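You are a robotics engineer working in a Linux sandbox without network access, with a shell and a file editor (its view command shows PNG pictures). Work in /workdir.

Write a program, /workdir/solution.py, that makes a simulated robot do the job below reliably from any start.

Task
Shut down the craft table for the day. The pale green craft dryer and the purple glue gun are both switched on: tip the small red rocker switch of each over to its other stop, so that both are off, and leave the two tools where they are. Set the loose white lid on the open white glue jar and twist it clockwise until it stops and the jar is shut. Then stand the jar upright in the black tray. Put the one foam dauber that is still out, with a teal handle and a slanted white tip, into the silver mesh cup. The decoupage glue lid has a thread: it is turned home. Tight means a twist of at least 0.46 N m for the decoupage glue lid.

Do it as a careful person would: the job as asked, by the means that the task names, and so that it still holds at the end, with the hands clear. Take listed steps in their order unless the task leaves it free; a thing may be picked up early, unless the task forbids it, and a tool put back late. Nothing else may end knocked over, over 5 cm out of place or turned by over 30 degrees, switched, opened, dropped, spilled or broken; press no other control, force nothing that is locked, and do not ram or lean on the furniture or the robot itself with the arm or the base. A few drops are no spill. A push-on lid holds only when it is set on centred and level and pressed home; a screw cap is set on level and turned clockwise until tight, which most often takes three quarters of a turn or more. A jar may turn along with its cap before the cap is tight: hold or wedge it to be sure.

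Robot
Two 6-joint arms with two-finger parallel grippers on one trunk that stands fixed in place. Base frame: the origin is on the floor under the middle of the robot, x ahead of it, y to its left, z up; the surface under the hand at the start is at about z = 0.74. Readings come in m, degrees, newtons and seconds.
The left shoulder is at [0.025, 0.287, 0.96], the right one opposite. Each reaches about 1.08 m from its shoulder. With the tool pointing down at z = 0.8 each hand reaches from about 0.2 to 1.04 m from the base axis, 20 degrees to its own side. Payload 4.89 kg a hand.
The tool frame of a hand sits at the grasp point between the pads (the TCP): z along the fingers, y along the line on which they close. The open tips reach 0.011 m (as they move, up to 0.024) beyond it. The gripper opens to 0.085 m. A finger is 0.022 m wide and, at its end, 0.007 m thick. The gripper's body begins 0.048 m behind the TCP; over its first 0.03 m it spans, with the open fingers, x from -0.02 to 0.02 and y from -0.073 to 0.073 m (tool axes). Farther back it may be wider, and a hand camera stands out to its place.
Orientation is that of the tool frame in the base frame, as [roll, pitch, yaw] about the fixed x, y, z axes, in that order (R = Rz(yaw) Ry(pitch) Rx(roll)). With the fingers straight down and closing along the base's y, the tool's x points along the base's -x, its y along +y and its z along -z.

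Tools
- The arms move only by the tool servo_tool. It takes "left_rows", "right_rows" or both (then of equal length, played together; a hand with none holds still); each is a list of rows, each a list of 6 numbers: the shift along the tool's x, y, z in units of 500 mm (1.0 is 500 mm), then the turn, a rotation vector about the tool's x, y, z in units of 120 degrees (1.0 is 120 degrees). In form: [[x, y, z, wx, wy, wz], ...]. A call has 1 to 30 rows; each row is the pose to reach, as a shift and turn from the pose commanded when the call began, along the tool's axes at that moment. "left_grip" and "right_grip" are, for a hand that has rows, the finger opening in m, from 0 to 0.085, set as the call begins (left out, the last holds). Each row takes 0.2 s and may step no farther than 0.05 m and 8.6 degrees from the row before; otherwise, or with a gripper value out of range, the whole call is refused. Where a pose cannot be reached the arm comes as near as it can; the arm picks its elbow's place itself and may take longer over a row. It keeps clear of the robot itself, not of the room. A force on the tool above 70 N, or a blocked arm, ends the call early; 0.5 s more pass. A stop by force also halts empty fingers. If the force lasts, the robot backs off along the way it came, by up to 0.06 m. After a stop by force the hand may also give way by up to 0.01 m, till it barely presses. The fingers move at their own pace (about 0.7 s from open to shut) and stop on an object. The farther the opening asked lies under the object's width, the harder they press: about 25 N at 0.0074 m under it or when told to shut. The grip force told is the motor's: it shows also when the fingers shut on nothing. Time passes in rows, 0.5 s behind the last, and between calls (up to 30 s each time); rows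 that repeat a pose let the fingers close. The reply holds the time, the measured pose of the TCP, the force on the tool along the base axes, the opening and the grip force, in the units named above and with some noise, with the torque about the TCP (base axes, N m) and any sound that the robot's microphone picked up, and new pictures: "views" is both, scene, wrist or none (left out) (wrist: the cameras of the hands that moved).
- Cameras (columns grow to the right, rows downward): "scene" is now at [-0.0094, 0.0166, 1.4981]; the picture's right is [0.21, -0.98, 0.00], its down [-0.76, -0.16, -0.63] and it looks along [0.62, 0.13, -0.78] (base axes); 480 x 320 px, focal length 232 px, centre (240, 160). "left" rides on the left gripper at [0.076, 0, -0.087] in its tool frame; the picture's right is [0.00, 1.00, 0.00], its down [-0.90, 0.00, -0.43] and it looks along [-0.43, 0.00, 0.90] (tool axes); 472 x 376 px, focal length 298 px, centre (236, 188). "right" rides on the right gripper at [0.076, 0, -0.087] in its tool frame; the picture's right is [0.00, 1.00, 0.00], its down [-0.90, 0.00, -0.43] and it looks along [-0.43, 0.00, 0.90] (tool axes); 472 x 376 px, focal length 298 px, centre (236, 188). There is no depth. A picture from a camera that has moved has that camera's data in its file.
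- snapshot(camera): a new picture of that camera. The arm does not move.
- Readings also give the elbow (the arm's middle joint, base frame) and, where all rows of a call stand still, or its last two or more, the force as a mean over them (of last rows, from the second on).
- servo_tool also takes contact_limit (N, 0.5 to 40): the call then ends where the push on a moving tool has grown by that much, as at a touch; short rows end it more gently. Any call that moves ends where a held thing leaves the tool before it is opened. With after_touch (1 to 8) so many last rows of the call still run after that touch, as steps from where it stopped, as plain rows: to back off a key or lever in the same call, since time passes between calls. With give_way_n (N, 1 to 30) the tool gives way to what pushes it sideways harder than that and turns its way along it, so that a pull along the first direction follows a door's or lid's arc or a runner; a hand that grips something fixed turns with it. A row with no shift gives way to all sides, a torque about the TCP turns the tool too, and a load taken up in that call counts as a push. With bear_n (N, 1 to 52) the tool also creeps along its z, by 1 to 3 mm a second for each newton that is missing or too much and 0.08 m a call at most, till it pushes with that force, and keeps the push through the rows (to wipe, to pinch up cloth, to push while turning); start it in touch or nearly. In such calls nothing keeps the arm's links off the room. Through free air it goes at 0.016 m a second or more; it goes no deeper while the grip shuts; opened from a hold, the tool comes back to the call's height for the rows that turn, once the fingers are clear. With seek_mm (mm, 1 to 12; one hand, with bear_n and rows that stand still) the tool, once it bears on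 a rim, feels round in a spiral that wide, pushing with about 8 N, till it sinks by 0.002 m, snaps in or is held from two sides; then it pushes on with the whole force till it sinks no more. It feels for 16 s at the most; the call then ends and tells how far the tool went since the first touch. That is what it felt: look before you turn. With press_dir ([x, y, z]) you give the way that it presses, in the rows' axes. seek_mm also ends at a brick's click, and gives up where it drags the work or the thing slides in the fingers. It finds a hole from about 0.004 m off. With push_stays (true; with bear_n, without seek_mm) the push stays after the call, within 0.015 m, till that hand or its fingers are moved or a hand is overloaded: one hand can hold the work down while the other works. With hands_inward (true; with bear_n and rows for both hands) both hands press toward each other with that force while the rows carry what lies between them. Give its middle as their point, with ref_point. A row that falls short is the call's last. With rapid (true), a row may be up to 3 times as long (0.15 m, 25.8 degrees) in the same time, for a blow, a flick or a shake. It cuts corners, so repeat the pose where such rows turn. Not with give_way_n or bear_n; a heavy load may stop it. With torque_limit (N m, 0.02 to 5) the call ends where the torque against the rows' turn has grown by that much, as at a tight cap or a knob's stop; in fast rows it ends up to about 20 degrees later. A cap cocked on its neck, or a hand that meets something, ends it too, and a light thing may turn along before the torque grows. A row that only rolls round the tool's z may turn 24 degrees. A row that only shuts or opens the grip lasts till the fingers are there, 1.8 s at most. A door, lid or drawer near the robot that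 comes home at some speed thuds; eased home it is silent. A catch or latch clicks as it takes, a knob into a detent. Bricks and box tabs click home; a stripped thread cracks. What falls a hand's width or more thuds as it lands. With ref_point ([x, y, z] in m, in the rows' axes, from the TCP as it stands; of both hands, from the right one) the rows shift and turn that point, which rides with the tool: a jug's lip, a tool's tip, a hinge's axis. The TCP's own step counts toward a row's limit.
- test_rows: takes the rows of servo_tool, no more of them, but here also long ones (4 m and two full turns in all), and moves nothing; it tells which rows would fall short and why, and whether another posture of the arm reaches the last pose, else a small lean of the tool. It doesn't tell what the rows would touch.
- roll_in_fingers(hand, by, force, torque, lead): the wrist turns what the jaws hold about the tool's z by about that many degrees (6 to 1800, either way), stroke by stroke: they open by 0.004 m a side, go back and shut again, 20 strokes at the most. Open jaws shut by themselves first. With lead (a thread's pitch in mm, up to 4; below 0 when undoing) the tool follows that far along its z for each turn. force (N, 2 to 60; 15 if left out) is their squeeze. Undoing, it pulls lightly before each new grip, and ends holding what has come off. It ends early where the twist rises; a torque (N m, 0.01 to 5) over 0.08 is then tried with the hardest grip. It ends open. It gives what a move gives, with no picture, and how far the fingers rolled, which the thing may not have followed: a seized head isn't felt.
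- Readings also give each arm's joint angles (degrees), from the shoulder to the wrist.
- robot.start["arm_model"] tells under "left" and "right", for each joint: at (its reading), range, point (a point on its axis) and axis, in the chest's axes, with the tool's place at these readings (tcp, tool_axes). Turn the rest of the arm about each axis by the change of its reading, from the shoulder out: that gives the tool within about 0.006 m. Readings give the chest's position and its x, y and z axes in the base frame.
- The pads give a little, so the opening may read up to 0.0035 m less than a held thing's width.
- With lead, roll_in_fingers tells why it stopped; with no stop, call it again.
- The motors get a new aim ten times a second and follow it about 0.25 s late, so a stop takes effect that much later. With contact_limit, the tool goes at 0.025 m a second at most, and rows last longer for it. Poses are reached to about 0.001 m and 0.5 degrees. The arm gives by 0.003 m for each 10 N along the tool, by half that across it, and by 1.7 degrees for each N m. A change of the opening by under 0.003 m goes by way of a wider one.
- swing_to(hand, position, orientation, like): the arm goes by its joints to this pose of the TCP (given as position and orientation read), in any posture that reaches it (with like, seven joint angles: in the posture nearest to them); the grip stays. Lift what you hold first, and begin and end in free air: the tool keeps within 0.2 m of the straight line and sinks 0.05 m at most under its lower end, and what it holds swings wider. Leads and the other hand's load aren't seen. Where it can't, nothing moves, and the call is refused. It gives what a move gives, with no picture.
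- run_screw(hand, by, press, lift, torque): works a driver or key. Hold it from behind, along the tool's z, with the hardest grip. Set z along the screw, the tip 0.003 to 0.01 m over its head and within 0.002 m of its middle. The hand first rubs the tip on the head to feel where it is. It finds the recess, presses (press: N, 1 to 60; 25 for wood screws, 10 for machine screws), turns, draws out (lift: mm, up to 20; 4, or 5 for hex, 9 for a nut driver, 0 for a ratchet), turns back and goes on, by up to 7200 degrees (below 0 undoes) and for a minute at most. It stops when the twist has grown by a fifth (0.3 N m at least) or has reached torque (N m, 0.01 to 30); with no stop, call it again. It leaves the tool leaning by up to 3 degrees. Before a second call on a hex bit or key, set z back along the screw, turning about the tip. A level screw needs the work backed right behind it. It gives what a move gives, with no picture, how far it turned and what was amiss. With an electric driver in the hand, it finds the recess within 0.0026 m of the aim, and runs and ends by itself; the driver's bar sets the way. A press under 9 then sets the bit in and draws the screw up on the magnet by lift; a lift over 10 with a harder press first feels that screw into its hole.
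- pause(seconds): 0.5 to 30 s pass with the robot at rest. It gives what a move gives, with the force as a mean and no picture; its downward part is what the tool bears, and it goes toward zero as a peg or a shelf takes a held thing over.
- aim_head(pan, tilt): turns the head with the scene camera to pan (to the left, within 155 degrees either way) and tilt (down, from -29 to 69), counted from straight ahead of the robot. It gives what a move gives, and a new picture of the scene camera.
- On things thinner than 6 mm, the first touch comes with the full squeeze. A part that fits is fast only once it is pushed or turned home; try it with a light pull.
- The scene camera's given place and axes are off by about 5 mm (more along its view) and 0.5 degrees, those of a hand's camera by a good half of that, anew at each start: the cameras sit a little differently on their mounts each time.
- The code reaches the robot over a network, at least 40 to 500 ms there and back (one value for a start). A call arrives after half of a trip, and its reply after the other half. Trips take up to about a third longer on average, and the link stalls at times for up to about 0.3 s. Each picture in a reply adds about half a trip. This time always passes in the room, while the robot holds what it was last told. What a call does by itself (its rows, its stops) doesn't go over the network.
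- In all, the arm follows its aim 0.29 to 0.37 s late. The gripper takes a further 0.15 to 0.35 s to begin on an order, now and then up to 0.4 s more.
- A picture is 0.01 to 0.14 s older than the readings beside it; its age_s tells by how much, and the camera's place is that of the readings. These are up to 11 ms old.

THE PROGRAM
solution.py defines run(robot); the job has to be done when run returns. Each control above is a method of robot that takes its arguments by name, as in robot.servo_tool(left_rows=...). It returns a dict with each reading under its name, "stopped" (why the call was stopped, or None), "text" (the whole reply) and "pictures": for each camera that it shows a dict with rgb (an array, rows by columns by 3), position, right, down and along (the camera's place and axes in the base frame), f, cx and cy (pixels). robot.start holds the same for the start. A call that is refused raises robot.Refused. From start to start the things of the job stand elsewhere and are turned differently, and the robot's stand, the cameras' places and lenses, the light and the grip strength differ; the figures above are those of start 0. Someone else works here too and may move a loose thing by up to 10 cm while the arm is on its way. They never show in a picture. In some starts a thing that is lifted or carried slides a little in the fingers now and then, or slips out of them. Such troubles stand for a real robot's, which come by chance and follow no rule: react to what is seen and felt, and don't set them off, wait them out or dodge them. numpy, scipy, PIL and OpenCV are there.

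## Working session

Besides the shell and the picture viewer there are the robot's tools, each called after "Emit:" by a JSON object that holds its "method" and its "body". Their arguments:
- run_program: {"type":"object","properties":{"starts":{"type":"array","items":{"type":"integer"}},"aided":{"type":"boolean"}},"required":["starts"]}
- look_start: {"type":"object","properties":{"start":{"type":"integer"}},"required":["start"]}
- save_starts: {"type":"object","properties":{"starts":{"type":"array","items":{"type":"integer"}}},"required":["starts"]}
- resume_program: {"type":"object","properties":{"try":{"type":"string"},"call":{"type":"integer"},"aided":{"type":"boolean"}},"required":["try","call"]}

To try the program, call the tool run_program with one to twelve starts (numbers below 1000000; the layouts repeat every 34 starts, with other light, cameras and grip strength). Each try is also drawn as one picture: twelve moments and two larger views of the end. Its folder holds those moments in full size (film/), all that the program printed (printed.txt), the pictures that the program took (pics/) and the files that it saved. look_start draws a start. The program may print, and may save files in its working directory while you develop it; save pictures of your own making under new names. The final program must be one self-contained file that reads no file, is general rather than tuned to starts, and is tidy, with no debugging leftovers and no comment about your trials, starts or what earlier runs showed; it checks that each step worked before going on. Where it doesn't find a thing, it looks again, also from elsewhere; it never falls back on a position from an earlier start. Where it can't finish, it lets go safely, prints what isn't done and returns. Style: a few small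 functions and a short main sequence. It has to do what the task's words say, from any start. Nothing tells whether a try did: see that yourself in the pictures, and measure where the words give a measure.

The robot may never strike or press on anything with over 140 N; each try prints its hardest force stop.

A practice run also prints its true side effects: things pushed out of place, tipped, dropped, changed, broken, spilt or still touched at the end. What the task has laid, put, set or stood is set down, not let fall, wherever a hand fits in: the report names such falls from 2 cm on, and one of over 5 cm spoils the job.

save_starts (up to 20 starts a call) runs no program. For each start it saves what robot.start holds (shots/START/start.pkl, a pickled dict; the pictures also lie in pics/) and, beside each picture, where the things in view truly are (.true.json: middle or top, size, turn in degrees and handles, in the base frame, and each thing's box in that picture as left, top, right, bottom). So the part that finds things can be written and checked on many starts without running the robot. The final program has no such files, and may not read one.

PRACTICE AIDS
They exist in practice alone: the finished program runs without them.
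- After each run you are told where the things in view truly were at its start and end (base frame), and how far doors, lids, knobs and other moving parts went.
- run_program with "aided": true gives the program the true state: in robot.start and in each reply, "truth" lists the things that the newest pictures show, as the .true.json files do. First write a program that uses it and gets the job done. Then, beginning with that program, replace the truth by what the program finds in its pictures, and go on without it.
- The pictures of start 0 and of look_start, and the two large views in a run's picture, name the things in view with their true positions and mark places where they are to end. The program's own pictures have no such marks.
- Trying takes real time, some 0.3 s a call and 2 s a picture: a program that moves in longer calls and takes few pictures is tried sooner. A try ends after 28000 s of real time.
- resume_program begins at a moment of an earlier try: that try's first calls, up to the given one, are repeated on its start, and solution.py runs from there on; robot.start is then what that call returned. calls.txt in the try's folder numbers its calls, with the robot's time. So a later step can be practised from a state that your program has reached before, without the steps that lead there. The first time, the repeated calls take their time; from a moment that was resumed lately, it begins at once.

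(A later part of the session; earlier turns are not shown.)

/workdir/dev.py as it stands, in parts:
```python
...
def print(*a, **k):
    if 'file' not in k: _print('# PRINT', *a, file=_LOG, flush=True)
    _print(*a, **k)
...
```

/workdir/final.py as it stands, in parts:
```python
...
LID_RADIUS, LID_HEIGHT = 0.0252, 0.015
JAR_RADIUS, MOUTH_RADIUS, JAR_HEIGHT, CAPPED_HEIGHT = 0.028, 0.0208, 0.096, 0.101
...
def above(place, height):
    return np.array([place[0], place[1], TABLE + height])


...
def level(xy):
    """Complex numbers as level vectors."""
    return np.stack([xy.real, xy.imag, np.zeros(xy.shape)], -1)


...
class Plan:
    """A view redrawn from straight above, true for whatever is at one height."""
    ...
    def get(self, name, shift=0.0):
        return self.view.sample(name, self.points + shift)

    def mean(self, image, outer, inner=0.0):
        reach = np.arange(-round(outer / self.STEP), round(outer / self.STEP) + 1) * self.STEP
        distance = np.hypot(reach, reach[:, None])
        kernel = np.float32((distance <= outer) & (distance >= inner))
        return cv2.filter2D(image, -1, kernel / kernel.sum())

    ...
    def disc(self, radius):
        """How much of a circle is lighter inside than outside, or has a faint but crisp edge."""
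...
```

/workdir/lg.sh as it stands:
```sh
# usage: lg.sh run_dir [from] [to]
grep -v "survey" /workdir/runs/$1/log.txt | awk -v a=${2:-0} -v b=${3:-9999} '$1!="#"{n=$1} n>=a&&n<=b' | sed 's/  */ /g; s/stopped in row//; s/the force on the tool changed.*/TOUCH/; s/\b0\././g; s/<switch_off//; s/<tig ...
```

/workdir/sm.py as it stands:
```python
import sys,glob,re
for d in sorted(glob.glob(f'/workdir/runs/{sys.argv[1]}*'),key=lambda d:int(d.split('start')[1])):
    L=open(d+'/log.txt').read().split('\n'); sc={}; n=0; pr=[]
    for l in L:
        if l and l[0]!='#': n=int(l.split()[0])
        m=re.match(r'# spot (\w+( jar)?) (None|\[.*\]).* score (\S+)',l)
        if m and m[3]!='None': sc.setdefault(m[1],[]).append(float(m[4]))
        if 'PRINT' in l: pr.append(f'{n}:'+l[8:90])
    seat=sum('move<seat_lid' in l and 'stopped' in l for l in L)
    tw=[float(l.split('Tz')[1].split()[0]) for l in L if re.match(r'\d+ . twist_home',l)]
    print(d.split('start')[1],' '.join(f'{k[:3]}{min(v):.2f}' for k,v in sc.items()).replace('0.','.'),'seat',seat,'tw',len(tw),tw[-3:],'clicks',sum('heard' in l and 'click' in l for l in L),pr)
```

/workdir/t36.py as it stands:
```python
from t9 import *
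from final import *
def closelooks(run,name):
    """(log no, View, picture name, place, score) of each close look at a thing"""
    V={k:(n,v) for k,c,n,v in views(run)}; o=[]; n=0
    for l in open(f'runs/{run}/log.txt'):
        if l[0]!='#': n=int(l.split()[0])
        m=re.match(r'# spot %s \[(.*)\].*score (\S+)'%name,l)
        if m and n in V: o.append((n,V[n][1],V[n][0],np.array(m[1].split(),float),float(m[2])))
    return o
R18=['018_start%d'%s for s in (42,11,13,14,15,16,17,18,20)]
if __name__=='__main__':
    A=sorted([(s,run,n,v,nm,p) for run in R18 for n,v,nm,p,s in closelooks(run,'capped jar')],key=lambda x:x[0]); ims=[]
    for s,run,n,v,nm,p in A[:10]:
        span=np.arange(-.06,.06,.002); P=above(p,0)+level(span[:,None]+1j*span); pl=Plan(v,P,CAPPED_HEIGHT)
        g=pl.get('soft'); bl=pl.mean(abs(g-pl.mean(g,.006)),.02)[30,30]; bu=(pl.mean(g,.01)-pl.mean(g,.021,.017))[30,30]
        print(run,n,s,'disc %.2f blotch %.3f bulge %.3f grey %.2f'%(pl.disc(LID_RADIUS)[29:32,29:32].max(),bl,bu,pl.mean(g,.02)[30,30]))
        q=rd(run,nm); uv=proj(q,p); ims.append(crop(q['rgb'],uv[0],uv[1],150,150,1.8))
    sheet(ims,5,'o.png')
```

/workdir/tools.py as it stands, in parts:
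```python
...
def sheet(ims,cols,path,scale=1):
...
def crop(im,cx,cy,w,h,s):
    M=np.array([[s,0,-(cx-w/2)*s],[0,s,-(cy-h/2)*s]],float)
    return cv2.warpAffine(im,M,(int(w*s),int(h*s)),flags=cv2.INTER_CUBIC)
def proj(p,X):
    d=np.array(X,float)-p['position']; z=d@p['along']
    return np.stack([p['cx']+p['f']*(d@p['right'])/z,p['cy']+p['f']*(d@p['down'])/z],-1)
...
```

Emit:
{"method": "run_program", "body": {"starts": [4,35,37,40,21,56,23,41,43,46]}}

```text
start 4: the program ran to its end; ended at 642 s after 269 calls; force stops 0; side effects: none; picture: runs/019_start4/film.png
truly, at the start (base frame, m): craft dryer switch middle [0.946, -0.226, 0.801], turned to 10.0 degrees (shut -10.0, open 10.0); glue gun switch middle [1.019, -0.005, 0.753], turned to 10.0 degrees (shut -10.0, open 10.0); decoupage glue jar middle [0.519, -0.197, 0.788], turned 22.0 degrees; black drip tray top [0.388, 0.014, 0.743], turned 96.0 degrees; chisel foam dauber middle [0.519, -0.328, 0.76], turned 87.0 degrees; mesh pen cup middle [0.868, 0.239, 0.792], turned -90.0 degrees; chisel foam dauber head middle [0.518, -0.332, 0.803]; masking tape roll middle [0.47, 0.15, 0.746], turned -90.0 degrees; house-shaped wooden box middle [0.693, 0.211, 0.758], turned -130.0 degrees; red house plaque middle [0.689, 0.207, 0.749], turned -130.0 degrees; black candle holder middle [0.788, 0.22, 0.799], turned -90.0 degrees; black drip tray middle [0.389, 0.014, 0.748], turned 96.0 degrees; decoupage glue lid middle [0.66, -0.02, 0.747], turned -90.0 degrees; round foam dauber head middle [0.852, 0.228, 0.804]
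truly, at the end (base frame, m): glue gun switch middle [1.019, -0.005, 0.753], turned to -10.0 degrees (shut -10.0, open 10.0); decoupage glue jar middle [0.389, 0.011, 0.792], turned 26.0 degrees; mesh pen cup middle [0.871, 0.235, 0.792], turned -93.0 degrees
truly, parts that move: craft dryer switch turns from -10 (shut) to 10 (open) degrees: 10 at the start, -10 to 10 on the way, -10 at the end; glue gun switch turns from -10 (shut) to 10 (open) degrees: 10 at the start, -10 to 10 on the way, -10 at the end; glue stick in the gun slides from 0 (shut) to 48 (open) mm: 0 at the start, 0 to 0 on the way, 0 at the end; glue gun trigger turns from 0 (shut) to 16 (open) degrees: -0 at the start, -0 to -0 on the way, -0 at the end
Setback: it slipped out of the fingers
Setback: the left arm fell short
All done.

start 35: the program ran to its end; ended at 497 s after 215 calls; force stops 0; side effects: none; picture: runs/019_start35/film.png
truly, at the start (base frame, m): craft dryer switch middle [0.946, -0.226, 0.801], turned to 10.0 degrees (shut -10.0, open 10.0); glue gun switch middle [1.019, -0.005, 0.753], turned to 10.0 degrees (shut -10.0, open 10.0); decoupage glue jar middle [0.548, -0.188, 0.788], turned -48.0 degrees; black drip tray top [0.355, -0.088, 0.743], turned -95.0 degrees; chisel foam dauber middle [0.617, -0.324, 0.76], turned 103.0 degrees; mesh pen cup middle [0.868, 0.239, 0.792], turned -90.0 degrees; house-shaped wooden box middle [0.693, 0.211, 0.758], turned -130.0 degrees; red house plaque middle [0.689, 0.207, 0.749], turned -130.0 degrees; black candle holder middle [0.787, 0.22, 0.799], turned -90.0 degrees; chisel foam dauber head middle [0.618, -0.328, 0.803]; round foam dauber head middle [0.852, 0.228, 0.804]; decoupage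 glue lid middle [0.66, -0.02, 0.747], turned -90.0 degrees; masking tape roll middle [0.47, 0.15, 0.746], turned -90.0 degrees; red h letter middle [0.76, 0.015, 0.743], turned -86.0 degrees; short foam dauber head middle [0.867, 0.258, 0.793]; red o letter middle [0.764, -0.045, 0.743], turned -95.0 degrees
truly, at the end (base frame, m): glue gun switch middle [1.019, -0.005, 0.753], turned to -10.0 degrees (shut -10.0, open 10.0); decoupage glue jar middle [0.353, -0.089, 0.792], turned -50.0 degrees; black drip tray top [0.355, -0.088, 0.743], turned -95.0 degrees; chisel foam dauber middle [0.89, 0.227, 0.764], turned 76.0 degrees; mesh pen cup middle [0.873, 0.238, 0.792], turned -88.0 degrees; decoupage glue lid middle [0.353, -0.089, 0.836], turned -84.0 degrees
truly, parts that move: craft dryer switch turns from -10 (shut) to 10 (open) degrees: 10 at the start, -10 to 10 on the way, -10 at the end; glue gun switch turns from -10 (shut) to 10 (open) degrees: 10 at the start, -10 to 10 on the way, -10 at the end; glue stick in the gun slides from 0 (shut) to 48 (open) mm: 0 at the start, 0 to 0 on the way, 0 at the end; glue gun trigger turns from 0 (shut) to 16 (open) degrees: -0 at the start, -0 to -0 on the way, -0 at the end
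All done.

start 37: the program ran to its end; ended at 419 s after 180 calls; force stops 0; side effects: none; picture: runs/019_start37/film.png
truly, at the start (base frame, m): craft dryer switch middle [0.896, -0.276, 0.801], turned to 10.0 degrees (shut -10.0, open 10.0); glue gun switch middle [0.969, -0.055, 0.753], turned to 10.0 degrees (shut -10.0, open 10.0); decoupage glue jar middle [0.607, -0.24, 0.788], turned -98.0 degrees; black drip tray top [0.345, -0.133, 0.743], turned 25.0 degrees; chisel foam dauber middle [0.496, -0.001, 0.76], turned -16.0 degrees; mesh pen cup middle [0.818, 0.189, 0.792], turned -90.0 degrees; chisel foam dauber head middle [0.493, 0.0, 0.803]; house-shaped wooden box middle [0.643, 0.161, 0.758], turned -130.0 degrees; red house plaque middle [0.639, 0.157, 0.749], turned -130.0 degrees; black candle holder middle [0.737, 0.17, 0.799], turned -90.0 degrees; masking tape roll middle [0.42, 0.1, 0.746], turned -90.0 degrees; round foam dauber head middle [0.802, 0.178, 0.804]; decoupage glue lid middle [0.61, -0.07, 0.747], turned -90.0 degrees; short foam dauber head middle [0.817, 0.208, 0.793]; red h letter middle [0.71, -0.035, 0.743], turned -86.0 degrees; white h letter middle [0.71, -0.291, 0.743], turned -87.0 degrees
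truly, at the end (base frame, m): decoupage glue jar middle [0.342, -0.136, 0.792], turned -101.0 degrees; black drip tray top [0.345, -0.133, 0.743], turned 25.0 degrees; chisel foam dauber middle [0.835, 0.176, 0.764], turned -52.0 degrees; mesh pen cup middle [0.82, 0.187, 0.792], turned -91.0 degrees; decoupage glue lid middle [0.342, -0.136, 0.836], turned -84.0 degrees
truly, parts that move: craft dryer switch turns from -10 (shut) to 10 (open) degrees: 10 at the start, -10 to 10 on the way, -10 at the end; glue gun switch turns from -10 (shut) to 10 (open) degrees: 10 at the start, -10 to 10 on the way, -10 at the end; glue gun trigger turns from 0 (shut) to 16 (open) degrees: -0 at the start, -0 to -0 on the way, -0 at the end; glue stick in the gun slides from 0 (shut) to 48 (open) mm: 0 at the start, 0 to 0 on the way, 0 at the end
All done.

start 40: the program ran to its end; ended at 407 s after 177 calls; force stops 0; side effects: none; picture: runs/019_start40/film.png
truly, at the start (base frame, m): craft dryer switch middle [0.896, -0.176, 0.801], turned to 10.0 degrees (shut -10.0, open 10.0); glue gun switch middle [0.969, 0.045, 0.753], turned to 10.0 degrees (shut -10.0, open 10.0); decoupage glue jar middle [0.507, 0.052, 0.788], turned 134.0 degrees; black drip tray top [0.367, 0.002, 0.743], turned 4.0 degrees; chisel foam dauber middle [0.514, -0.097, 0.76], turned 156.0 degrees; mesh pen cup middle [0.818, 0.289, 0.792], turned -90.0 degrees; chisel foam dauber head middle [0.517, -0.099, 0.803]; white h letter middle [0.71, -0.191, 0.743], turned -87.0 degrees; white o letter middle [0.714, -0.251, 0.743], turned -94.0 degrees; green o letter middle [0.71, -0.123, 0.743], turned -84.0 degrees; house-shaped wooden box middle [0.643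, 0.261, 0.758], turned -130.0 degrees; black candle holder middle [0.738, 0.27, 0.799], turned -90.0 degrees; red house plaque middle [0.639, 0.257, 0.749], turned -130.0 degrees; green h letter middle [0.714, -0.063, 0.743], turned -92.0 degrees; decoupage glue lid middle [0.61, 0.03, 0.747], turned -90.0 degrees; black drip tray middle [0.367, 0.0, 0.748], turned 4.0 degrees
truly, at the end (base frame, m): craft dryer switch middle [0.896, -0.176, 0.801], turned to -10.0 degrees (shut -10.0, open 10.0); glue gun switch middle [0.969, 0.045, 0.753], turned to -10.0 degrees (shut -10.0, open 10.0); decoupage glue jar middle [0.362, -0.007, 0.792], turned 130.0 degrees; chisel foam dauber middle [0.841, 0.281, 0.764], turned 139.0 degrees; mesh pen cup middle [0.823, 0.288, 0.792], turned -90.0 degrees; masking tape roll middle [0.42, 0.2, 0.746], turned -90.0 degrees
truly, parts that move: craft dryer switch turns from -10 (shut) to 10 (open) degrees: 10 at the start, -10 to 10 on the way, -10 at the end; glue gun switch turns from -10 (shut) to 10 (open) degrees: 10 at the start, -10 to 10 on the way, -10 at the end; glue stick in the gun slides from 0 (shut) to 48 (open) mm: 0 at the start, 0 to 0 on the way, 0 at the end; glue gun trigger turns from 0 (shut) to 16 (open) degrees: -0 at the start, -0 to -0 on the way, -0 at the end
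All done.

start 21: the program ran to its end; ended at 408 s after 174 calls; force stops 0; side effects: none; picture: runs/019_start21/film.png
truly, at the start (base frame, m): craft dryer switch middle [0.896, -0.226, 0.801], turned to 10.0 degrees (shut -10.0, open 10.0); glue gun switch middle [0.969, -0.005, 0.753], turned to 10.0 degrees (shut -10.0, open 10.0); decoupage glue jar middle [0.524, -0.011, 0.788], turned 60.0 degrees; black drip tray top [0.441, -0.14, 0.743], turned -69.0 degrees; chisel foam dauber middle [0.549, -0.321, 0.76], turned 148.0 degrees; mesh pen cup middle [0.818, 0.239, 0.792], turned -90.0 degrees; chisel foam dauber head middle [0.552, -0.323, 0.803]; white o letter middle [0.714, -0.301, 0.743], turned -94.0 degrees; white h letter middle [0.71, -0.241, 0.743], turned -87.0 degrees; house-shaped wooden box middle [0.643, 0.211, 0.758], turned -130.0 degrees; plywood gift tag middle [0.881, -0.655, 0.952], turned -88.0 degrees; red house plaque middle [0.639, 0.207, 0.749], turned -130.0 degrees; black candle holder middle [0.738, 0.22, 0.799], turned -90.0 degrees; masking tape roll middle [0.42, 0.15, 0.746], turned -90.0 degrees; green o letter middle [0.71, -0.173, 0.743], turned -84.0 degrees; round foam dauber head middle [0.802, 0.228, 0.804]
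truly, at the end (base frame, m): glue gun switch middle [0.969, -0.005, 0.753], turned to -10.0 degrees (shut -10.0, open 10.0); decoupage glue jar middle [0.436, -0.139, 0.792], turned 59.0 degrees; black drip tray top [0.441, -0.14, 0.743], turned -69.0 degrees; mesh pen cup middle [0.82, 0.234, 0.792], turned -94.0 degrees; decoupage glue lid middle [0.436, -0.139, 0.836], turned -80.0 degrees
truly, parts that move: craft dryer switch turns from -10 (shut) to 10 (open) degrees: 10 at the start, -10 to 10 on the way, -10 at the end; glue gun switch turns from -10 (shut) to 10 (open) degrees: 10 at the start, -10 to 10 on the way, -10 at the end; glue gun trigger turns from 0 (shut) to 16 (open) degrees: -0 at the start, -0 to -0 on the way, -0 at the end; glue stick in the gun slides from 0 (shut) to 48 (open) mm: 0 at the start, 0 to 0 on the way, 0 at the end
All done.

start 56: the program ran to its end; ended at 382 s after 176 calls; force stops 0; side effects: none; picture: runs/019_start56/film.png
truly, at the start (base frame, m): craft dryer switch middle [0.896, -0.226, 0.801], turned to 10.0 degrees (shut -10.0, open 10.0); glue gun switch middle [0.969, -0.005, 0.753], turned to 10.0 degrees (shut -10.0, open 10.0); decoupage glue jar middle [0.497, -0.13, 0.788], turned 66.0 degrees; black drip tray top [0.294, 0.176, 0.743], turned 176.0 degrees; chisel foam dauber middle [0.571, -0.078, 0.76], turned -2.0 degrees; mesh pen cup middle [1.032, 0.225, 0.792], turned 89.0 degrees; house-shaped wooden box middle [0.643, 0.211, 0.758], turned -130.0 degrees; red house plaque middle [0.639, 0.207, 0.749], turned -130.0 degrees; masking tape roll middle [0.42, 0.15, 0.746], turned -90.0 degrees; black candle holder middle [0.738, 0.22, 0.799], turned -90.0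 degrees; chisel foam dauber head middle [0.567, -0.078, 0.803]; decoupage glue lid middle [0.61, -0.02, 0.747], turned -90.0 degrees; red h letter middle [0.71, 0.015, 0.743], turned -86.0 degrees; black drip tray middle [0.294, 0.177, 0.748], turned 176.0 degrees; red o letter middle [0.714, -0.045, 0.743], turned -95.0 degrees; green o letter middle [0.71, -0.173, 0.743], turned -84.0 degrees
truly, at the end (base frame, m): craft dryer switch middle [0.896, -0.226, 0.801], turned to -9.9 degrees (shut -10.0, open 10.0); decoupage glue jar middle [0.291, 0.176, 0.792], turned 66.0 degrees; chisel foam dauber middle [1.014, 0.236, 0.764], turned -19.0 degrees; mesh pen cup middle [1.03, 0.229, 0.792], turned 86.0 degrees; decoupage glue lid middle [0.291, 0.176, 0.836], turned -82.0 degrees; black drip tray middle [0.294, 0.177, 0.748], turned 176.0 degrees; masking tape roll middle [0.42, 0.15, 0.746], turned -90.0 degrees
truly, parts that move: craft dryer switch turns from -10 (shut) to 10 (open) degrees: 10 at the start, -10 to 10 on the way, -9.9 at the end; glue gun switch turns from -10 (shut) to 10 (open) degrees: 10 at the start, -10 to 10 on the way, -10 at the end; glue stick in the gun slides from 0 (shut) to 48 (open) mm: 0 at the start, 0 to 0 on the way, 0 at the end; glue gun trigger turns from 0 (shut) to 16 (open) degrees: -0 at the start, -0 to -0 on the way, -0 at the end
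All done.

start 23: the program ran to its end; ended at 533 s after 234 calls; force stops 0; side effects: none; picture: runs/019_start23/film.png
truly, at the start (base frame, m): craft dryer switch middle [0.896, -0.176, 0.801], turned to 10.0 degrees (shut -10.0, open 10.0); decoupage glue jar middle [0.479, -0.203, 0.788], turned -145.0 degrees; black drip tray top [0.295, -0.038, 0.743], turned 143.0 degrees; chisel foam dauber middle [0.632, -0.256, 0.76], turned -115.0 degrees; mesh pen cup middle [0.818, 0.289, 0.792], turned -90.0 degrees; chisel foam dauber head middle [0.634, -0.253, 0.803]; decoupage glue lid middle [0.61, 0.03, 0.747], turned -90.0 degrees; house-shaped wooden box middle [0.643, 0.261, 0.758], turned -130.0 degrees; red house plaque middle [0.639, 0.257, 0.749], turned -130.0 degrees; masking tape roll middle [0.42, 0.2, 0.746], turned -90.0 degrees; black candle holder middle [0.738, 0.27, 0.799], turned -90.0 degrees; red h letter middle [0.71, 0.065, 0.743], turned -86.0 degrees; red o letter middle [0.714, 0.005, 0.743], turned -95.0 degrees; round foam dauber head middle [0.802, 0.278, 0.804]; white o letter middle [0.714, -0.251, 0.743], turned -94.0 degrees; white h letter middle [0.71, -0.191, 0.743], turned -87.0 degrees
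truly, at the end (base frame, m): glue gun switch middle [0.969, 0.045, 0.753], turned to -10.0 degrees (shut -10.0, open 10.0); decoupage glue jar middle [0.301, -0.037, 0.792], turned -153.0 degrees; chisel foam dauber middle [0.842, 0.292, 0.764], turned -135.0 degrees; mesh pen cup middle [0.821, 0.289, 0.792], turned -87.0 degrees; masking tape roll middle [0.42, 0.2, 0.746], turned -90.0 degrees
truly, parts that move: craft dryer switch turns from -10 (shut) to 10 (open) degrees: 10 at the start, -10 to 10 on the way, -10 at the end; glue gun switch turns from -10 (shut) to 10 (open) degrees: 10 at the start, -10 to 10 on the way, -10 at the end; glue gun trigger turns from 0 (shut) to 16 (open) degrees: -0 at the start, -0 to -0 on the way, -0 at the end; glue stick in the gun slides from 0 (shut) to 48 (open) mm: 0 at the start, 0 to 0 on the way, 0 at the end
Setback: its lamp is still lit
All done.

start 41: the program ran to its end; ended at 400 s after 171 calls; force stops 0; side effects: none; picture: runs/019_start41/film.png
truly, at the start (base frame, m): craft dryer switch middle [0.896, -0.176, 0.801], turned to 10.0 degrees (shut -10.0, open 10.0); glue gun switch middle [0.969, 0.045, 0.753], turned to 10.0 degrees (shut -10.0, open 10.0); decoupage glue jar middle [0.495, 0.087, 0.788], turned -29.0 degrees; black drip tray top [0.297, 0.132, 0.743], turned -8.0 degrees; chisel foam dauber middle [0.621, -0.053, 0.76], turned -172.0 degrees; mesh pen cup middle [0.818, 0.289, 0.792], turned -90.0 degrees; chisel foam dauber head middle [0.625, -0.053, 0.803]; masking tape roll middle [0.42, 0.2, 0.746], turned -90.0 degrees; house-shaped wooden box middle [0.643, 0.261, 0.758], turned -130.0 degrees; red house plaque middle [0.639, 0.257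, 0.749], turned -130.0 degrees; black candle holder middle [0.737, 0.27, 0.799], turned -90.0 degrees; white h letter middle [0.71, -0.191, 0.743], turned -87.0 degrees; green o letter middle [0.71, -0.123, 0.743], turned -84.0 degrees; white o letter middle [0.714, -0.251, 0.743], turned -94.0 degrees; decoupage glue lid middle [0.61, 0.03, 0.747], turned -90.0 degrees; green h letter middle [0.714, -0.063, 0.743], turned -92.0 degrees
truly, at the end (base frame, m): glue gun switch middle [0.969, 0.045, 0.753], turned to -10.0 degrees (shut -10.0, open 10.0); decoupage glue jar middle [0.291, 0.13, 0.792], turned -28.0 degrees; chisel foam dauber middle [0.839, 0.277, 0.764], turned 154.0 degrees; mesh pen cup middle [0.821, 0.287, 0.792], turned -91.0 degrees; decoupage glue lid middle [0.291, 0.13, 0.836], turned -88.0 degrees; masking tape roll middle [0.42, 0.2, 0.746], turned -90.0 degrees
truly, parts that move: craft dryer switch turns from -10 (shut) to 10 (open) degrees: 10 at the start, -10 to 10 on the way, -10 at the end; glue gun switch turns from -10 (shut) to 10 (open) degrees: 10 at the start, -10 to 10 on the way, -10 at the end; glue stick in the gun slides from 0 (shut) to 48 (open) mm: 0 at the start, 0 to 0 on the way, 0 at the end; glue gun trigger turns from 0 (shut) to 16 (open) degrees: -0 at the start, -0 to -0 on the way, -0 at the end
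All done.

start 43: the program ran to its end; ended at 434 s after 172 calls; force stops 0; side effects: none; picture: runs/019_start43/film.png
truly, at the start (base frame, m): craft dryer switch middle [0.896, -0.176, 0.801], turned to 10.0 degrees (shut -10.0, open 10.0); glue gun switch middle [0.969, 0.045, 0.753], turned to 10.0 degrees (shut -10.0, open 10.0); decoupage glue jar middle [0.563, -0.15, 0.788], turned 18.0 degrees; black drip tray top [0.3, -0.075, 0.743], turned 149.0 degrees; chisel foam dauber middle [0.521, -0.08, 0.76], turned -44.0 degrees; mesh pen cup middle [0.818, 0.289, 0.792], turned -90.0 degrees; house-shaped wooden box middle [0.643, 0.261, 0.758], turned -130.0 degrees; red house plaque middle [0.639, 0.257, 0.749], turned -130.0 degrees; black candle holder middle [0.738, 0.27, 0.799], turned -90.0 degrees; plywood gift tag middle [0.881, -0.605, 0.952], turned -88.0 degrees; white o letter middle [0.714, -0.251, 0.743], turned -94.0 degrees; masking tape roll middle [0.42, 0.2, 0.746], turned -90.0 degrees; round foam dauber head middle [0.802, 0.278, 0.804]; white h letter middle [0.71, -0.191, 0.743], turned -87.0 degrees; chisel foam dauber head middle [0.519, -0.077, 0.803]; short foam dauber head middle [0.817, 0.308, 0.793]
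truly, at the end (base frame, m): glue gun switch middle [0.969, 0.045, 0.753], turned to -10.0 degrees (shut -10.0, open 10.0); decoupage glue jar middle [0.299, -0.071, 0.792], turned 22.0 degrees; mesh pen cup middle [0.82, 0.288, 0.792], turned -90.0 degrees; masking tape roll middle [0.42, 0.2, 0.746], turned -90.0 degrees; decoupage glue lid middle [0.299, -0.071, 0.836], turned -76.0 degrees
truly, parts that move: craft dryer switch turns from -10 (shut) to 10 (open) degrees: 10 at the start, -10 to 10 on the way, -10 at the end; glue gun switch turns from -10 (shut) to 10 (open) degrees: 10 at the start, -10 to 10 on the way, -10 at the end; glue gun trigger turns from 0 (shut) to 16 (open) degrees: -0 at the start, -0 to -0 on the way, -0 at the end; glue stick in the gun slides from 0 (shut) to 48 (open) mm: 0 at the start, 0 to 0 on the way, 0 at the end
All done.

start 46: the program ran to its end; ended at 408 s after 174 calls; force stops 0; side effects: none; picture: runs/019_start46/film.png
truly, at the start (base frame, m): craft dryer switch middle [0.896, -0.226, 0.801], turned to 10.0 degrees (shut -10.0, open 10.0); glue gun switch middle [0.969, -0.005, 0.753], turned to 10.0 degrees (shut -10.0, open 10.0); decoupage glue jar middle [0.498, -0.062, 0.788], turned -70.0 degrees; black drip tray top [0.324, -0.087, 0.743], turned -129.0 degrees; chisel foam dauber middle [0.54, -0.308, 0.76], turned 112.0 degrees; mesh pen cup middle [0.818, 0.239, 0.792], turned -90.0 degrees; chisel foam dauber head middle [0.541, -0.312, 0.803]; black candle holder middle [0.738, 0.22, 0.799], turned -90.0 degrees; house-shaped wooden box middle [0.643, 0.211, 0.758], turned -130.0 degrees; red house plaque middle [0.639, 0.207, 0.749], turned -130.0 degrees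; round foam dauber head middle [0.802, 0.228, 0.804]; short foam dauber head middle [0.817, 0.258, 0.793]; white o letter middle [0.714, -0.301, 0.743], turned -94.0 degrees; white h letter middle [0.71, -0.241, 0.743], turned -87.0 degrees; masking tape roll middle [0.42, 0.15, 0.746], turned -90.0 degrees; decoupage glue lid middle [0.61, -0.02, 0.747], turned -90.0 degrees
truly, at the end (base frame, m): craft dryer switch middle [0.896, -0.226, 0.801], turned to -10.0 degrees (shut -10.0, open 10.0); decoupage glue jar middle [0.317, -0.088, 0.792], turned -75.0 degrees; chisel foam dauber middle [0.836, 0.224, 0.764], turned 86.0 degrees; mesh pen cup middle [0.82, 0.238, 0.792], turned -89.0 degrees; decoupage glue lid middle [0.317, -0.088, 0.836], turned -89.0 degrees; masking tape roll middle [0.42, 0.15, 0.746], turned -90.0 degrees
truly, parts that move: craft dryer switch turns from -10 (shut) to 10 (open) degrees: 10 at the start, -10 to 10 on the way, -10 at the end; glue gun switch turns from -10 (shut) to 10 (open) degrees: 10 at the start, -10 to 10 on the way, -10 at the end; glue gun trigger turns from 0 (shut) to 16 (open) degrees: -0 at the start, -0 to -0 on the way, -0 at the end; glue stick in the gun slides from 0 (shut) to 48 (open) mm: 0 at the start, 0 to 0 on the way, 0 at the end
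All done.
```

```bash
cd /workdir && python3 sm.py 019; grep -n -B12 -A5 "PRINT Setback" runs/019_start4/log.txt | sed 's/  */ /g' | cut -c1-230
```

```text
4 dry.65 gun.57 lid.84 ope.82 tra.62 cup.62 dau.51 cap.47 seat 4 tw 21 [0.56, 0.39, 0.77] clicks 2 ['70:Setback: it slipped out of the fingers', '214:Setback: the left arm fell short', '269:All done.']
21 dry.66 gun.69 lid.72 ope.77 tra.62 cup.60 dau.57 cap.49 seat 1 tw 20 [0.04, 0.63, 0.69] clicks 2 ['174:All done.']
23 dry.49 gun.54 lid.84 ope.74 tra.64 cup.59 dau.56 cap.33 seat 2 tw 22 [0.54, 0.43, 0.86] clicks 2 ['44:Setback: its lamp is still lit', '234:All done.']
35 dry.67 gun.55 lid.84 ope.79 tra.62 cup.56 dau.47 cap.25 seat 1 tw 21 [0.6, 0.69, 0.76] clicks 2 ['215:All done.']
37 dry.64 gun.41 lid.84 ope.82 tra.62 cup.55 dau.51 cap.70 seat 1 tw 21 [0.55, 0.66, 0.72] clicks 2 ['180:All done.']
40 dry.49 gun.62 lid.78 ope.61 tra.62 cup.51 dau.57 cap.58 seat 1 tw 21 [0.51, 0.66, 0.77] clicks 2 ['177:All done.']
41 dry.51 gun.59 lid.84 ope.78 tra.62 cup.53 dau.58 cap.69 seat 1 tw 21 [0.5, 0.67, 0.71] clicks 2 ['171:All done.']
43 dry.50 gun.57 lid.84 ope.76 tra.63 cup.55 dau.54 cap.30 seat 1 tw 20 [0.04, 0.56, 0.72] clicks 2 ['172:All done.']
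46 dry.59 gun.30 lid.84 ope.82 tra.61 cup.55 dau.48 cap.52 seat 1 tw 21 [0.45, 0.66, 0.75] clicks 2 ['174:All done.']
56 dry.61 gun.38 lid.80 ope.73 tra.62 cup.62 dau.45 cap.84 seat 1 tw 21 [0.47, 0.65, 0.75] clicks 2 ['176:All done.']
80-62 r move<travel<park<switch_off [ 0.5637 -0.259 1.1302] F [ 0. -0.3 -0.6] Tz 0.0 w 0.0 18.9 
81-63 r move<travel<park<switch_off [ 0.3619 -0.4245 1.1002] F [ 0.7 0.2 -0.1] Tz -0.04 w 0.0845 0.1 
82-# choose right [ 0.6589 -0.0213 0.7645] yaw/lean/roll 0 0 0 cpu 0.0
83-64 r move<travel<approach<set_lid [ 0.656 -0.0195 0.9661] F [0. 0.1 0.4] Tz 0.0 w 0.0845 0.1 
84-65 r move<travel<approach<set_lid [ 0.6593 -0.0211 0.8536] F [-0.2 0.6 -0.3] Tz -0.01 w 0.0845 0.1 
85-66 r look<approach<set_lid [ 0.6592 -0.0211 0.8537] F [-0.4 -0.2 -0.1] Tz 0.0 w 0.0845 0.0 
86-# spot lid [ 0.6594 -0.0201 0.755 ] score 0.84
87-# fit grey [ 0.6598 -0.0201 0.755 ] 0.0 moved [0.3477 0.0117]
88-67 r move<settle<take<set_lid [ 0.6594 -0.018 0.7651] F [-0.5 0.5 -0.4] Tz 0.0 w 0.0703 0.0 
89-68 r move<settle<take<set_lid [ 0.6598 -0.0201 0.7653] F [ 0.5 0.1 -0.2] Tz 0.02 w 0.0703 0.1 
90-69 r grip<take<set_lid [ 0.6599 -0.02 0.7654] F [ 0.2 -0.1 -0.1] Tz 0.01 w 0.0508 23.9 
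91-70 r move<travel<approach<set_lid [ 0.6574 -0.0194 0.8931] F [ 0.3 0.5 -0.5] Tz -0.02 w 0.0 19.1 stopped in row 5 (right hand): the held thing left the tool; the commanded pose is now the measured one
92:# PRINT Setback: it slipped out of the fingers
93-71 r move<travel<park<clear_hands<survey [ 0.6578 -0.0184 0.9686] F [-0.1 -0.8 0.3] Tz 0.02 w 0.0 19.3 
94-72 r move<travel<park<clear_hands<survey [ 0.3596 -0.4187 1.0983] F [-0.4 -0.5 -0.2] Tz -0.01 w 0.0853 0.0 
95-73 l move<travel<survey [0.3151 0.3658 1.0796] F [-0.5 -0.4 0.6] Tz -0.03 w 0.0852 0.2 
96-74 l look<survey [0.3153 0.3658 1.0796] F [-0.9 0. -1. ] Tz -0.02 w 0.0852 0.0 
97-75 l move<travel<survey [0.365 0.256 1.078] F [-0.6 0.4 1.1] Tz 0.0 w 0.0852 0.1 
--
258-206 l move<travel<park<stow_jar [0.3901 0.0113 0.9695] F [-0.1 0. -0.3] Tz 0.03 w 0.0804 0.0 
259-207 l move<travel<park<stow_jar [0.3605 0.4202 1.1015] F [-0.3 0.6 -0.5] Tz -0.01 w 0.0852 0.1 
260-208 l move<travel<approach<stow_dauber [0.8675 0.238 0.9697] F [ 0. -0.6 0.7] Tz -0.01 w 0.0852 0.1 
261-209 l look<approach<stow_dauber [0.8674 0.2376 0.9696] F [-0.4 -0.4 0. ] Tz -0.01 w 0.0852 0.0 
262-# spot cup [0.8688 0.2381 0.843 ] score 0.78
263-# choose left [0.8915 0.2305 0.837 ] yaw/lean/roll -18 0 0 cpu 0.2
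264-# choose left [ 0.5159 -0.3223 0.833 ] yaw/lean/roll 87 0 0 cpu 0.0
265-210 l move<travel<approach<stow_dauber [ 0.4765 -0.3542 0.9693] F [0.3 1. 0.2] Tz 0.01 w 0.0852 0.1 
266-211 l move<travel<approach<stow_dauber [ 0.4921 -0.3664 0.9374] F [ 0.5 -0.4 0.4] Tz 0.0 w 0.0852 0.2 
267-212 l move<travel<approach<stow_dauber [ 0.4967 -0.369 0.9269] F [ 0.4 -0.5 -0.4] Tz 0.0 w 0.0852 0.1 
268-213 l move<travel<approach<stow_dauber [ 0.4989 -0.3711 0.92 ] F [-0.3 0.2 -0.5] Tz 0.0 w 0.0852 0.1 
269-214 l move<travel<approach<stow_dauber [ 0.5018 -0.3723 0.9108] F [0.3 0.4 0.1] Tz -0.01 w 0.0852 0.0 
270:# PRINT Setback: the left arm fell short
271-215 l move<travel<park<clear_hands<survey [ 0.4768 -0.3564 0.9723] F [0.7 0.3 1.4] Tz 0.0 w 0.0852 0.0 
272-216 l move<travel<park<clear_hands<survey [0.3609 0.422 1.1017] F [-0.1 0. -0.4] Tz -0.03 w 0.0852 0.0 
273-217 l move<travel<survey [0.3156 0.3666 1.0815] F [-0.7 -0.5 -1. ] Tz -0.02 w 0.0852 0.0 
274-218 l look<survey [0.3155 0.3668 1.0814] F [ 0.4 -0.2 0.4] Tz 0.01 w 0.0852 0.1 
275-219 l move<travel<survey [0.3638 0.2559 1.078 ] F [-1.1 -1. 1.2] Tz 0.01 w 0.0852 0.1 
```

```bash
cd /workdir && sh lg.sh 019_start23 30 125 200
```

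```text
35 r move<travel<approach [ .8808 -.1782 .9646] F [.2 . .4] Tz .0 w .0852 .1 
36 r look<approach [ .8807 -.1785 .9649] F [ . -.6 .6] Tz .03 w .0852 .1 
# spot dryer [ .8955 -.1771 .803 ] 8 score .59
# fit rocker [ .9 -.1767 .803 ] 8.1 moved [4.5548 .3924]
37 r grip [ .8807 -.1785 .9649] F [.4 .1 .2] Tz .01 w .0 29.9 
38 r move [ .8939 -.1765 .9257] F [ .2 .7 -.1] Tz -.03 w .0 29.7 
39 r move<settle [ .9109 -.175 .8381] F [-.2 -.2 . ] Tz -.02 w .0 30.1 
40 r move<settle [ .9135 -.1754 .8361] F [ .2 -.6 -1.1] Tz -.01 w .0 30.0 
41 r move [ .9137 -.1757 .8244] F [-.6 -.2 .8] Tz -.01 w .0 29.8  6 (right hand): TOUCH
42 r move [ .9113 -.1752 .8357] F [ .8 .6 -.2] Tz -.03 w .0 29.8 
43 r move [ .8822 -.1799 .9642] F [-.4 .8 -.2] Tz .01 w .0 29.3 
44 r look [ .8822 -.1799 .9642] F [-.3 -.3 -.3] Tz -.01 w .0 29.7 
# PRINT Setback: its lamp is still lit
# spot dryer [ .8934 -.178 .803 ] 7 score .6
# spot gun [.9688 .0419 .754 ] -2 score .59
# spot lid [.6118 .0279 .755 ] score .95
# spot open jar [ .4801 -.2041 .836 ] score .82
# spot capped jar None score .22
# spot tray [ .2941 -.0305 .748 ] score .67
# spot cup [.8179 .2885 .843 ] score .67
# spot blue tub [.9118 .2461 .78 ] score .91
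# spot dauber [ .632 -.2586 .766 ] score .59
# spot upturned lid None score .34
# spot lying jar None score .38
# spot lying dauber None score .59
# choose right [ .9069 -.1768 .8365] yaw/lean/roll 0 12 0 cpu 3.3
79 r move<travel<approach [ .8798 -.18 .9677] F [ .4 .5 -.7] Tz -.02 w .0852 .1 
80 r move<travel<approach [ .88 -.1766 .9646] F [. . .2] Tz -.01 w .0852 .1 
81 r look<approach [ .88 -.1766 .9647] F [ .7 -.9 . ] Tz .0 w .0852 .1 
# spot dryer [ .8948 -.1769 .803 ] 8 score .64
# fit rocker [ .8947 -.1765 .803 ] 7.9 moved [-.0191 .3999]
82 r grip [ .88 -.1766 .9647] F [.2 .2 1. ] Tz .05 w .0001 29.7 
83 r move [ .8898 -.1753 .9226] F [ .8 1. -.1] Tz .0 w .0001 29.6 
84 r move<settle [ .9096 -.176 .8373] F [-.7 . .1] Tz -.03 w .0001 29.3 
85 r move<settle [ .9091 -.1749 .8361] F [ .1 .3 -.1] Tz -.02 w .0001 29.9 
86 r move<settle [ .9083 -.1751 .8376] F [.2 .2 .3] Tz .01 w .0001 29.8 
87 r move [ .9086 -.1762 .8286] F [ .8 -.1 .6] Tz .01 w .0001 26.4 heard: click  5 (right hand): TOUCH
88 r move [ .9075 -.1754 .8369] F [ .4 -.1 . ] Tz .01 w .0001 29.1 
89 r move [ .8795 -.1729 .9666] F [-.5 .5 .1] Tz .01 w .0001 30.0 
90 r look [ .8799 -.173 .9664] F [-.1 .2 .7] Tz -.02 w .0001 30.3 
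91 r move<travel<park [ .8814 -.1735 .9696] F [.3 .6 .1] Tz .03 w .0001 30.3 
92 r move<travel<park [ .3608 -.4222 1.0966] F [-.1 .2 -.1] Tz .02 w .0852 .2 
# choose left [.9743 .0492 .7876] yaw/lean/roll -80 44 45 cpu 2.0
93 l move<travel<approach [.5597 .2775 .9996] F [ .2 -.1 -.4] Tz .03 w .0855 .1 
94 l move<travel<approach [.956 .1367 .9695] F [-.2 .1 -.7] Tz .0 w .0855 .1 
95 l move<travel<approach [.959 .1361 .881 ] F [.1 .6 .1] Tz .03 w .0855 .1 
96 l look<approach [.959 .1361 .8809] F [-1. -.8 .1] Tz .02 w .0855 .2 
# spot gun [.9696 .0474 .754 ] 1 score .54
# fit rocker [.9685 .0426 .754 ] .7 moved [-1.1553 -4.7988]
97 l grip [.959 .1361 .8809] F [ .2 -.1 .2] Tz .01 w .0 28.0 
98 l move [.965 .1134 .8548] F [.4 .4 .2] Tz -.03 w .0 28.2 
99 l move<settle [.9748 .0502 .7867] F [ .3 -.3 .4] Tz .01 w .0 28.4 
100 l move<settle [.9739 .0501 .7879] F [ 1.3 -.2 .6] Tz -.01 w .0 28.2 
101 l move [.9746 .0501 .779 ] F [ .5 -.8 .1] Tz .03 w .0 28.7 heard: click  6 (left hand): TOUCH
102 l move [.9735 .0514 .787 ] F [-.2 -.5 .3] Tz -.05 w .0 28.3 
103 l move [.9598 .1322 .8792] F [ .4 -.2 -.1] Tz .03 w .0 27.9 
104 l look [.9598 .1322 .8794] F [-.2 .3 -.4] Tz -.02 w .0 28.0 
105 l move<travel<park [.9603 .1357 .967 ] F [ . . -.6] Tz .0 w .0 27.9 
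106 l move<travel<park [.5608 .2781 1.134 ] F [-.6 -.1 .5] Tz .0 w .0 28.5 
107 l move<travel<park [.3584 .4185 1.1011] F [. .9 .2] Tz .01 w .0851 .0 
# choose left [.6118 .0279 .7645] yaw/lean/roll 0 0 0 cpu .0
108 l move<travel<approach [.6081 .0319 .9672] F [ .3 -1.4 .3] Tz .01 w .0851 .0 
109 l move<travel<approach [.6164 .0257 .8544] F [ .5 -.5 .5] Tz .01 w .0851 .0 
110 l look<approach [.6164 .0257 .8546] F [.1 .4 . ] Tz -.02 w .0851 .1 
# spot lid [.6103 .0291 .755 ] score .84
# fit grey [.6104 .0297 .755 ] .0 moved [.1354 .6706]
111 l move<settle<take [.6092 .0275 .7655] F [-.3 -.1 -.4] Tz .02 w .0696 .1 
112 l move<settle<take [.6098 .0299 .7642] F [-.7 .5 -.5] Tz .01 w .0696 .0 
113 l grip<take [.6099 .0299 .7643] F [ . .3 -.4] Tz .01 w .0509 36.6 
114 l move<travel<approach [.6084 .0293 .8917] F [ .1 .2 -.6] Tz -.03 w .0509 36.6 
115 l move<travel<approach [ .5196 -.2029 .8894] F [.1 .1 . ] Tz -.01 w .0509 36.8 
116 l look<approach [ .5196 -.2029 .8894] F [ .3 -.3 . ] Tz -.01 w .0509 37.3 
# spot open jar [ .4797 -.2027 .836 ] score .82
# fit grey [ .4798 -.2028 .836 ] .0 moved [ .099 -.0495]
117 l move [ .4793 -.2012 .8822] F [-.1 1. .3] Tz -.03 w .0509 37.0 
118 l move<settle<seat_lid [ .48 -.2018 .8658] F [ .1 -.1 -.4] Tz -.02 w .0509 36.6 
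119 l move<settle<seat_lid [ .4791 -.2035 .866 ] F [ .6 .2 -.7] Tz -.01 w .0509 36.9 
120 l move<settle<seat_lid [ .4801 -.2022 .866 ] F [-.1 -.1 -.4] Tz .04 w .0509 36.4 
121 l move<seat_lid [ .48 -.2024 .8603] F [.3 . .1] Tz .0 w .0509 36.7  4 (left hand): TOUCH
122 l move<seat_lid [ .4794 -.2038 .8688] F [-.1 -1.5 .5] Tz .04 w .0509 37.2 
123 l move<settle<seat_lid [ .4778 -.203 .8643] F [ .1 .1 -.2] Tz -.02 w .0509 36.9 
124 l move<seat_lid [ .478 -.2023 .8516] F [. .5 .6] Tz -.01 w .0509 36.9  6 (left hand): TOUCH
125 l grip [ .4779 -.2023 .8516] F [-.2 -.5 .1] Tz -.02 w .0707 .2 
```

```bash
cd /workdir && cat > t38.py <<'E'
from t36 import *
R19=['019_start%d'%s for s in (4,35,37,40,21,56,23,41,43,46)]
if __name__=='__main__':
    A=sorted([(s,run,n,v,nm,p) for run in R19 for n,v,nm,p,s in closelooks(run,'capped jar')],key=lambda x:x[0]); ims=[]
    for s,run,n,v,nm,p in A[:6]:
        span=np.arange(-.06,.06,.002); P=above(p,0)+level(span[:,None]+1j*span); pl=Plan(v,P,CAPPED_HEIGHT)
        g=pl.get('soft'); bl=pl.mean(abs(g-pl.mean(g,.006)),.02)[30,30]; bu=(pl.mean(g,.01)-pl.mean(g,.021,.017))[30,30]
        ch=[l.split()[2] for l in open(f'runs/{run}/log.txt') if l.startswith(f'{n} ')]
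        print(run,n,ch,s,'disc %.2f blotch %.3f bulge %.3f grey %.2f'%(pl.disc(LID_RADIUS)[29:32,29:32].max(),bl,bu,pl.mean(g,.02)[30,30]))
        q=rd(run,nm); uv=proj(q,p); ims.append(crop(q['rgb'],uv[0],uv[1],160,160,2))
    for name in ('dryer','gun'):
      for n,v,nm,p,s in closelooks('019_start23',name):
        if 'approach' not in [l.split()[2] for l in open(f'runs/019_start23/log.txt') if l.startswith(f'{n} ')][0]: continue
        q=rd('019_start23',nm); uv=proj(q,p); ims.append(crop(q['rgb'],uv[0],uv[1],64,64,5))
    sheet(ims,3,'o.png')
E
python3 t38.py; sh lg.sh 019_start4 240 269 160
```

```text
019_start35 84 ['look<tighten_lid'] 0.25 disc 0.68 blotch 0.002 bulge -0.008 grey 0.95
019_start43 137 ['look<approach<stow_jar'] 0.3 disc 0.72 blotch 0.003 bulge -0.009 grey 0.93
019_start23 197 ['look<approach<stow_jar'] 0.33 disc 0.73 blotch 0.005 bulge -0.015 grey 0.92
019_start35 137 ['look<approach<stow_jar'] 0.45 disc 0.80 blotch 0.003 bulge -0.000 grey 0.95
019_start4 131 ['look<set_lid'] 0.47 disc 0.83 blotch 0.003 bulge -0.002 grey 0.94
019_start21 138 ['look<approach<stow_jar'] 0.49 disc 0.95 blotch 0.003 bulge 0.001 grey 1.01
247 l move<travel<approach [.8661 .2354 .9714] F [ . -.1 .4] Tz .01 w .0852 .1 
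248 l look<approach [.8662 .2353 .9713] F [-.6 .8 -1.2] Tz .0 w .0852 .1 
# spot cup [.8688 .2374 .843 ] score .74
# choose left [.8885 .2285 .8368] yaw/lean/roll 0 10 22 cpu .2
# choose left [ .5156 -.3276 .8328] yaw/lean/roll -60 10 22 cpu .0
249 l move<travel<approach [ .5014 -.261 .9696] F [ .2 -.5 . ] Tz .02 w .0852 .0 
250 l move<travel<approach [ .5005 -.259 .8814] F [ .2 1.2 -.2] Tz .0 w .0852 .0 
251 l look<approach [ .5005 -.259 .8815] F [-.2 -.2 .2] Tz -.02 w .0852 .0 
# spot dauber [ .5192 -.3282 .766 ] score .78
252 l move [ .5147 -.3219 .8855] F [-.9 .6 -.3] Tz -.01 w .0852 .1 
253 l move<settle<take [ .5184 -.3298 .8304] F [-.3 -1.1 -.2] Tz .0 w .0602 .1 
254 l move<settle<take [ .5193 -.3296 .8316] F [-.2 .4 -.1] Tz .0 w .0605 .0 
255 l move<settle<take [ .519 -.3286 .8325] F [ .2 -.1 . ] Tz .02 w .0605 .1 
256 l grip<take [ .519 -.3286 .8326] F [-.1 .2 .3] Tz -.01 w .014 5.0 
257 l move<travel [ .5188 -.3286 .9695] F [ .4 .7 -.1] Tz .02 w .0135 4.5 
258 l move<travel [.89 .2252 .983 ] F [ .4 -.2 -.8] Tz .01 w .0135 4.5 
259 l move<travel [.887 .2292 .962 ] F [-.2 .4 -.8] Tz -.01 w .0135 4.6 
260 l look [.887 .2291 .9619] F [ .5 -.2 .6] Tz -.02 w .0135 5.0 
# spot cup [.8689 .237 .843 ] score .62
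261 l move [.888 .2305 .9457] F [ .4 -.5 -.5] Tz -.04 w .0135 4.7 
262 l move [.8878 .2286 .8361] F [-.2 -.2 . ] Tz .0 w .0136 4.6 
263 l grip [.8877 .2286 .836 ] F [-.1 -.1 -1.6] Tz -.03 w .0337 .1 
264 l move [.8887 .228 .8762] F [.5 . .5] Tz .0 w .0339 .0 
265 l grip [.8887 .228 .8762] F [-.2 .6 -.7] Tz -.02 w .0 19.6 
266 l move [.8897 .2286 .9599] F [-.9 -1.2 . ] Tz -.01 w .0 19.4 
267 l look [.8897 .2286 .9598] F [.9 .1 . ] Tz .02 w .0 19.5 
# spot dauber None score .0
268 l move<travel<park [.8899 .2278 .9705] F [ .1 -.5 -.1] Tz .02 w .0 20.3 
269 l move<travel<park [.3574 .4216 1.1034] F [-.1 .4 -.2] Tz -.05 w .0846 .1 
# PRINT All done.
```

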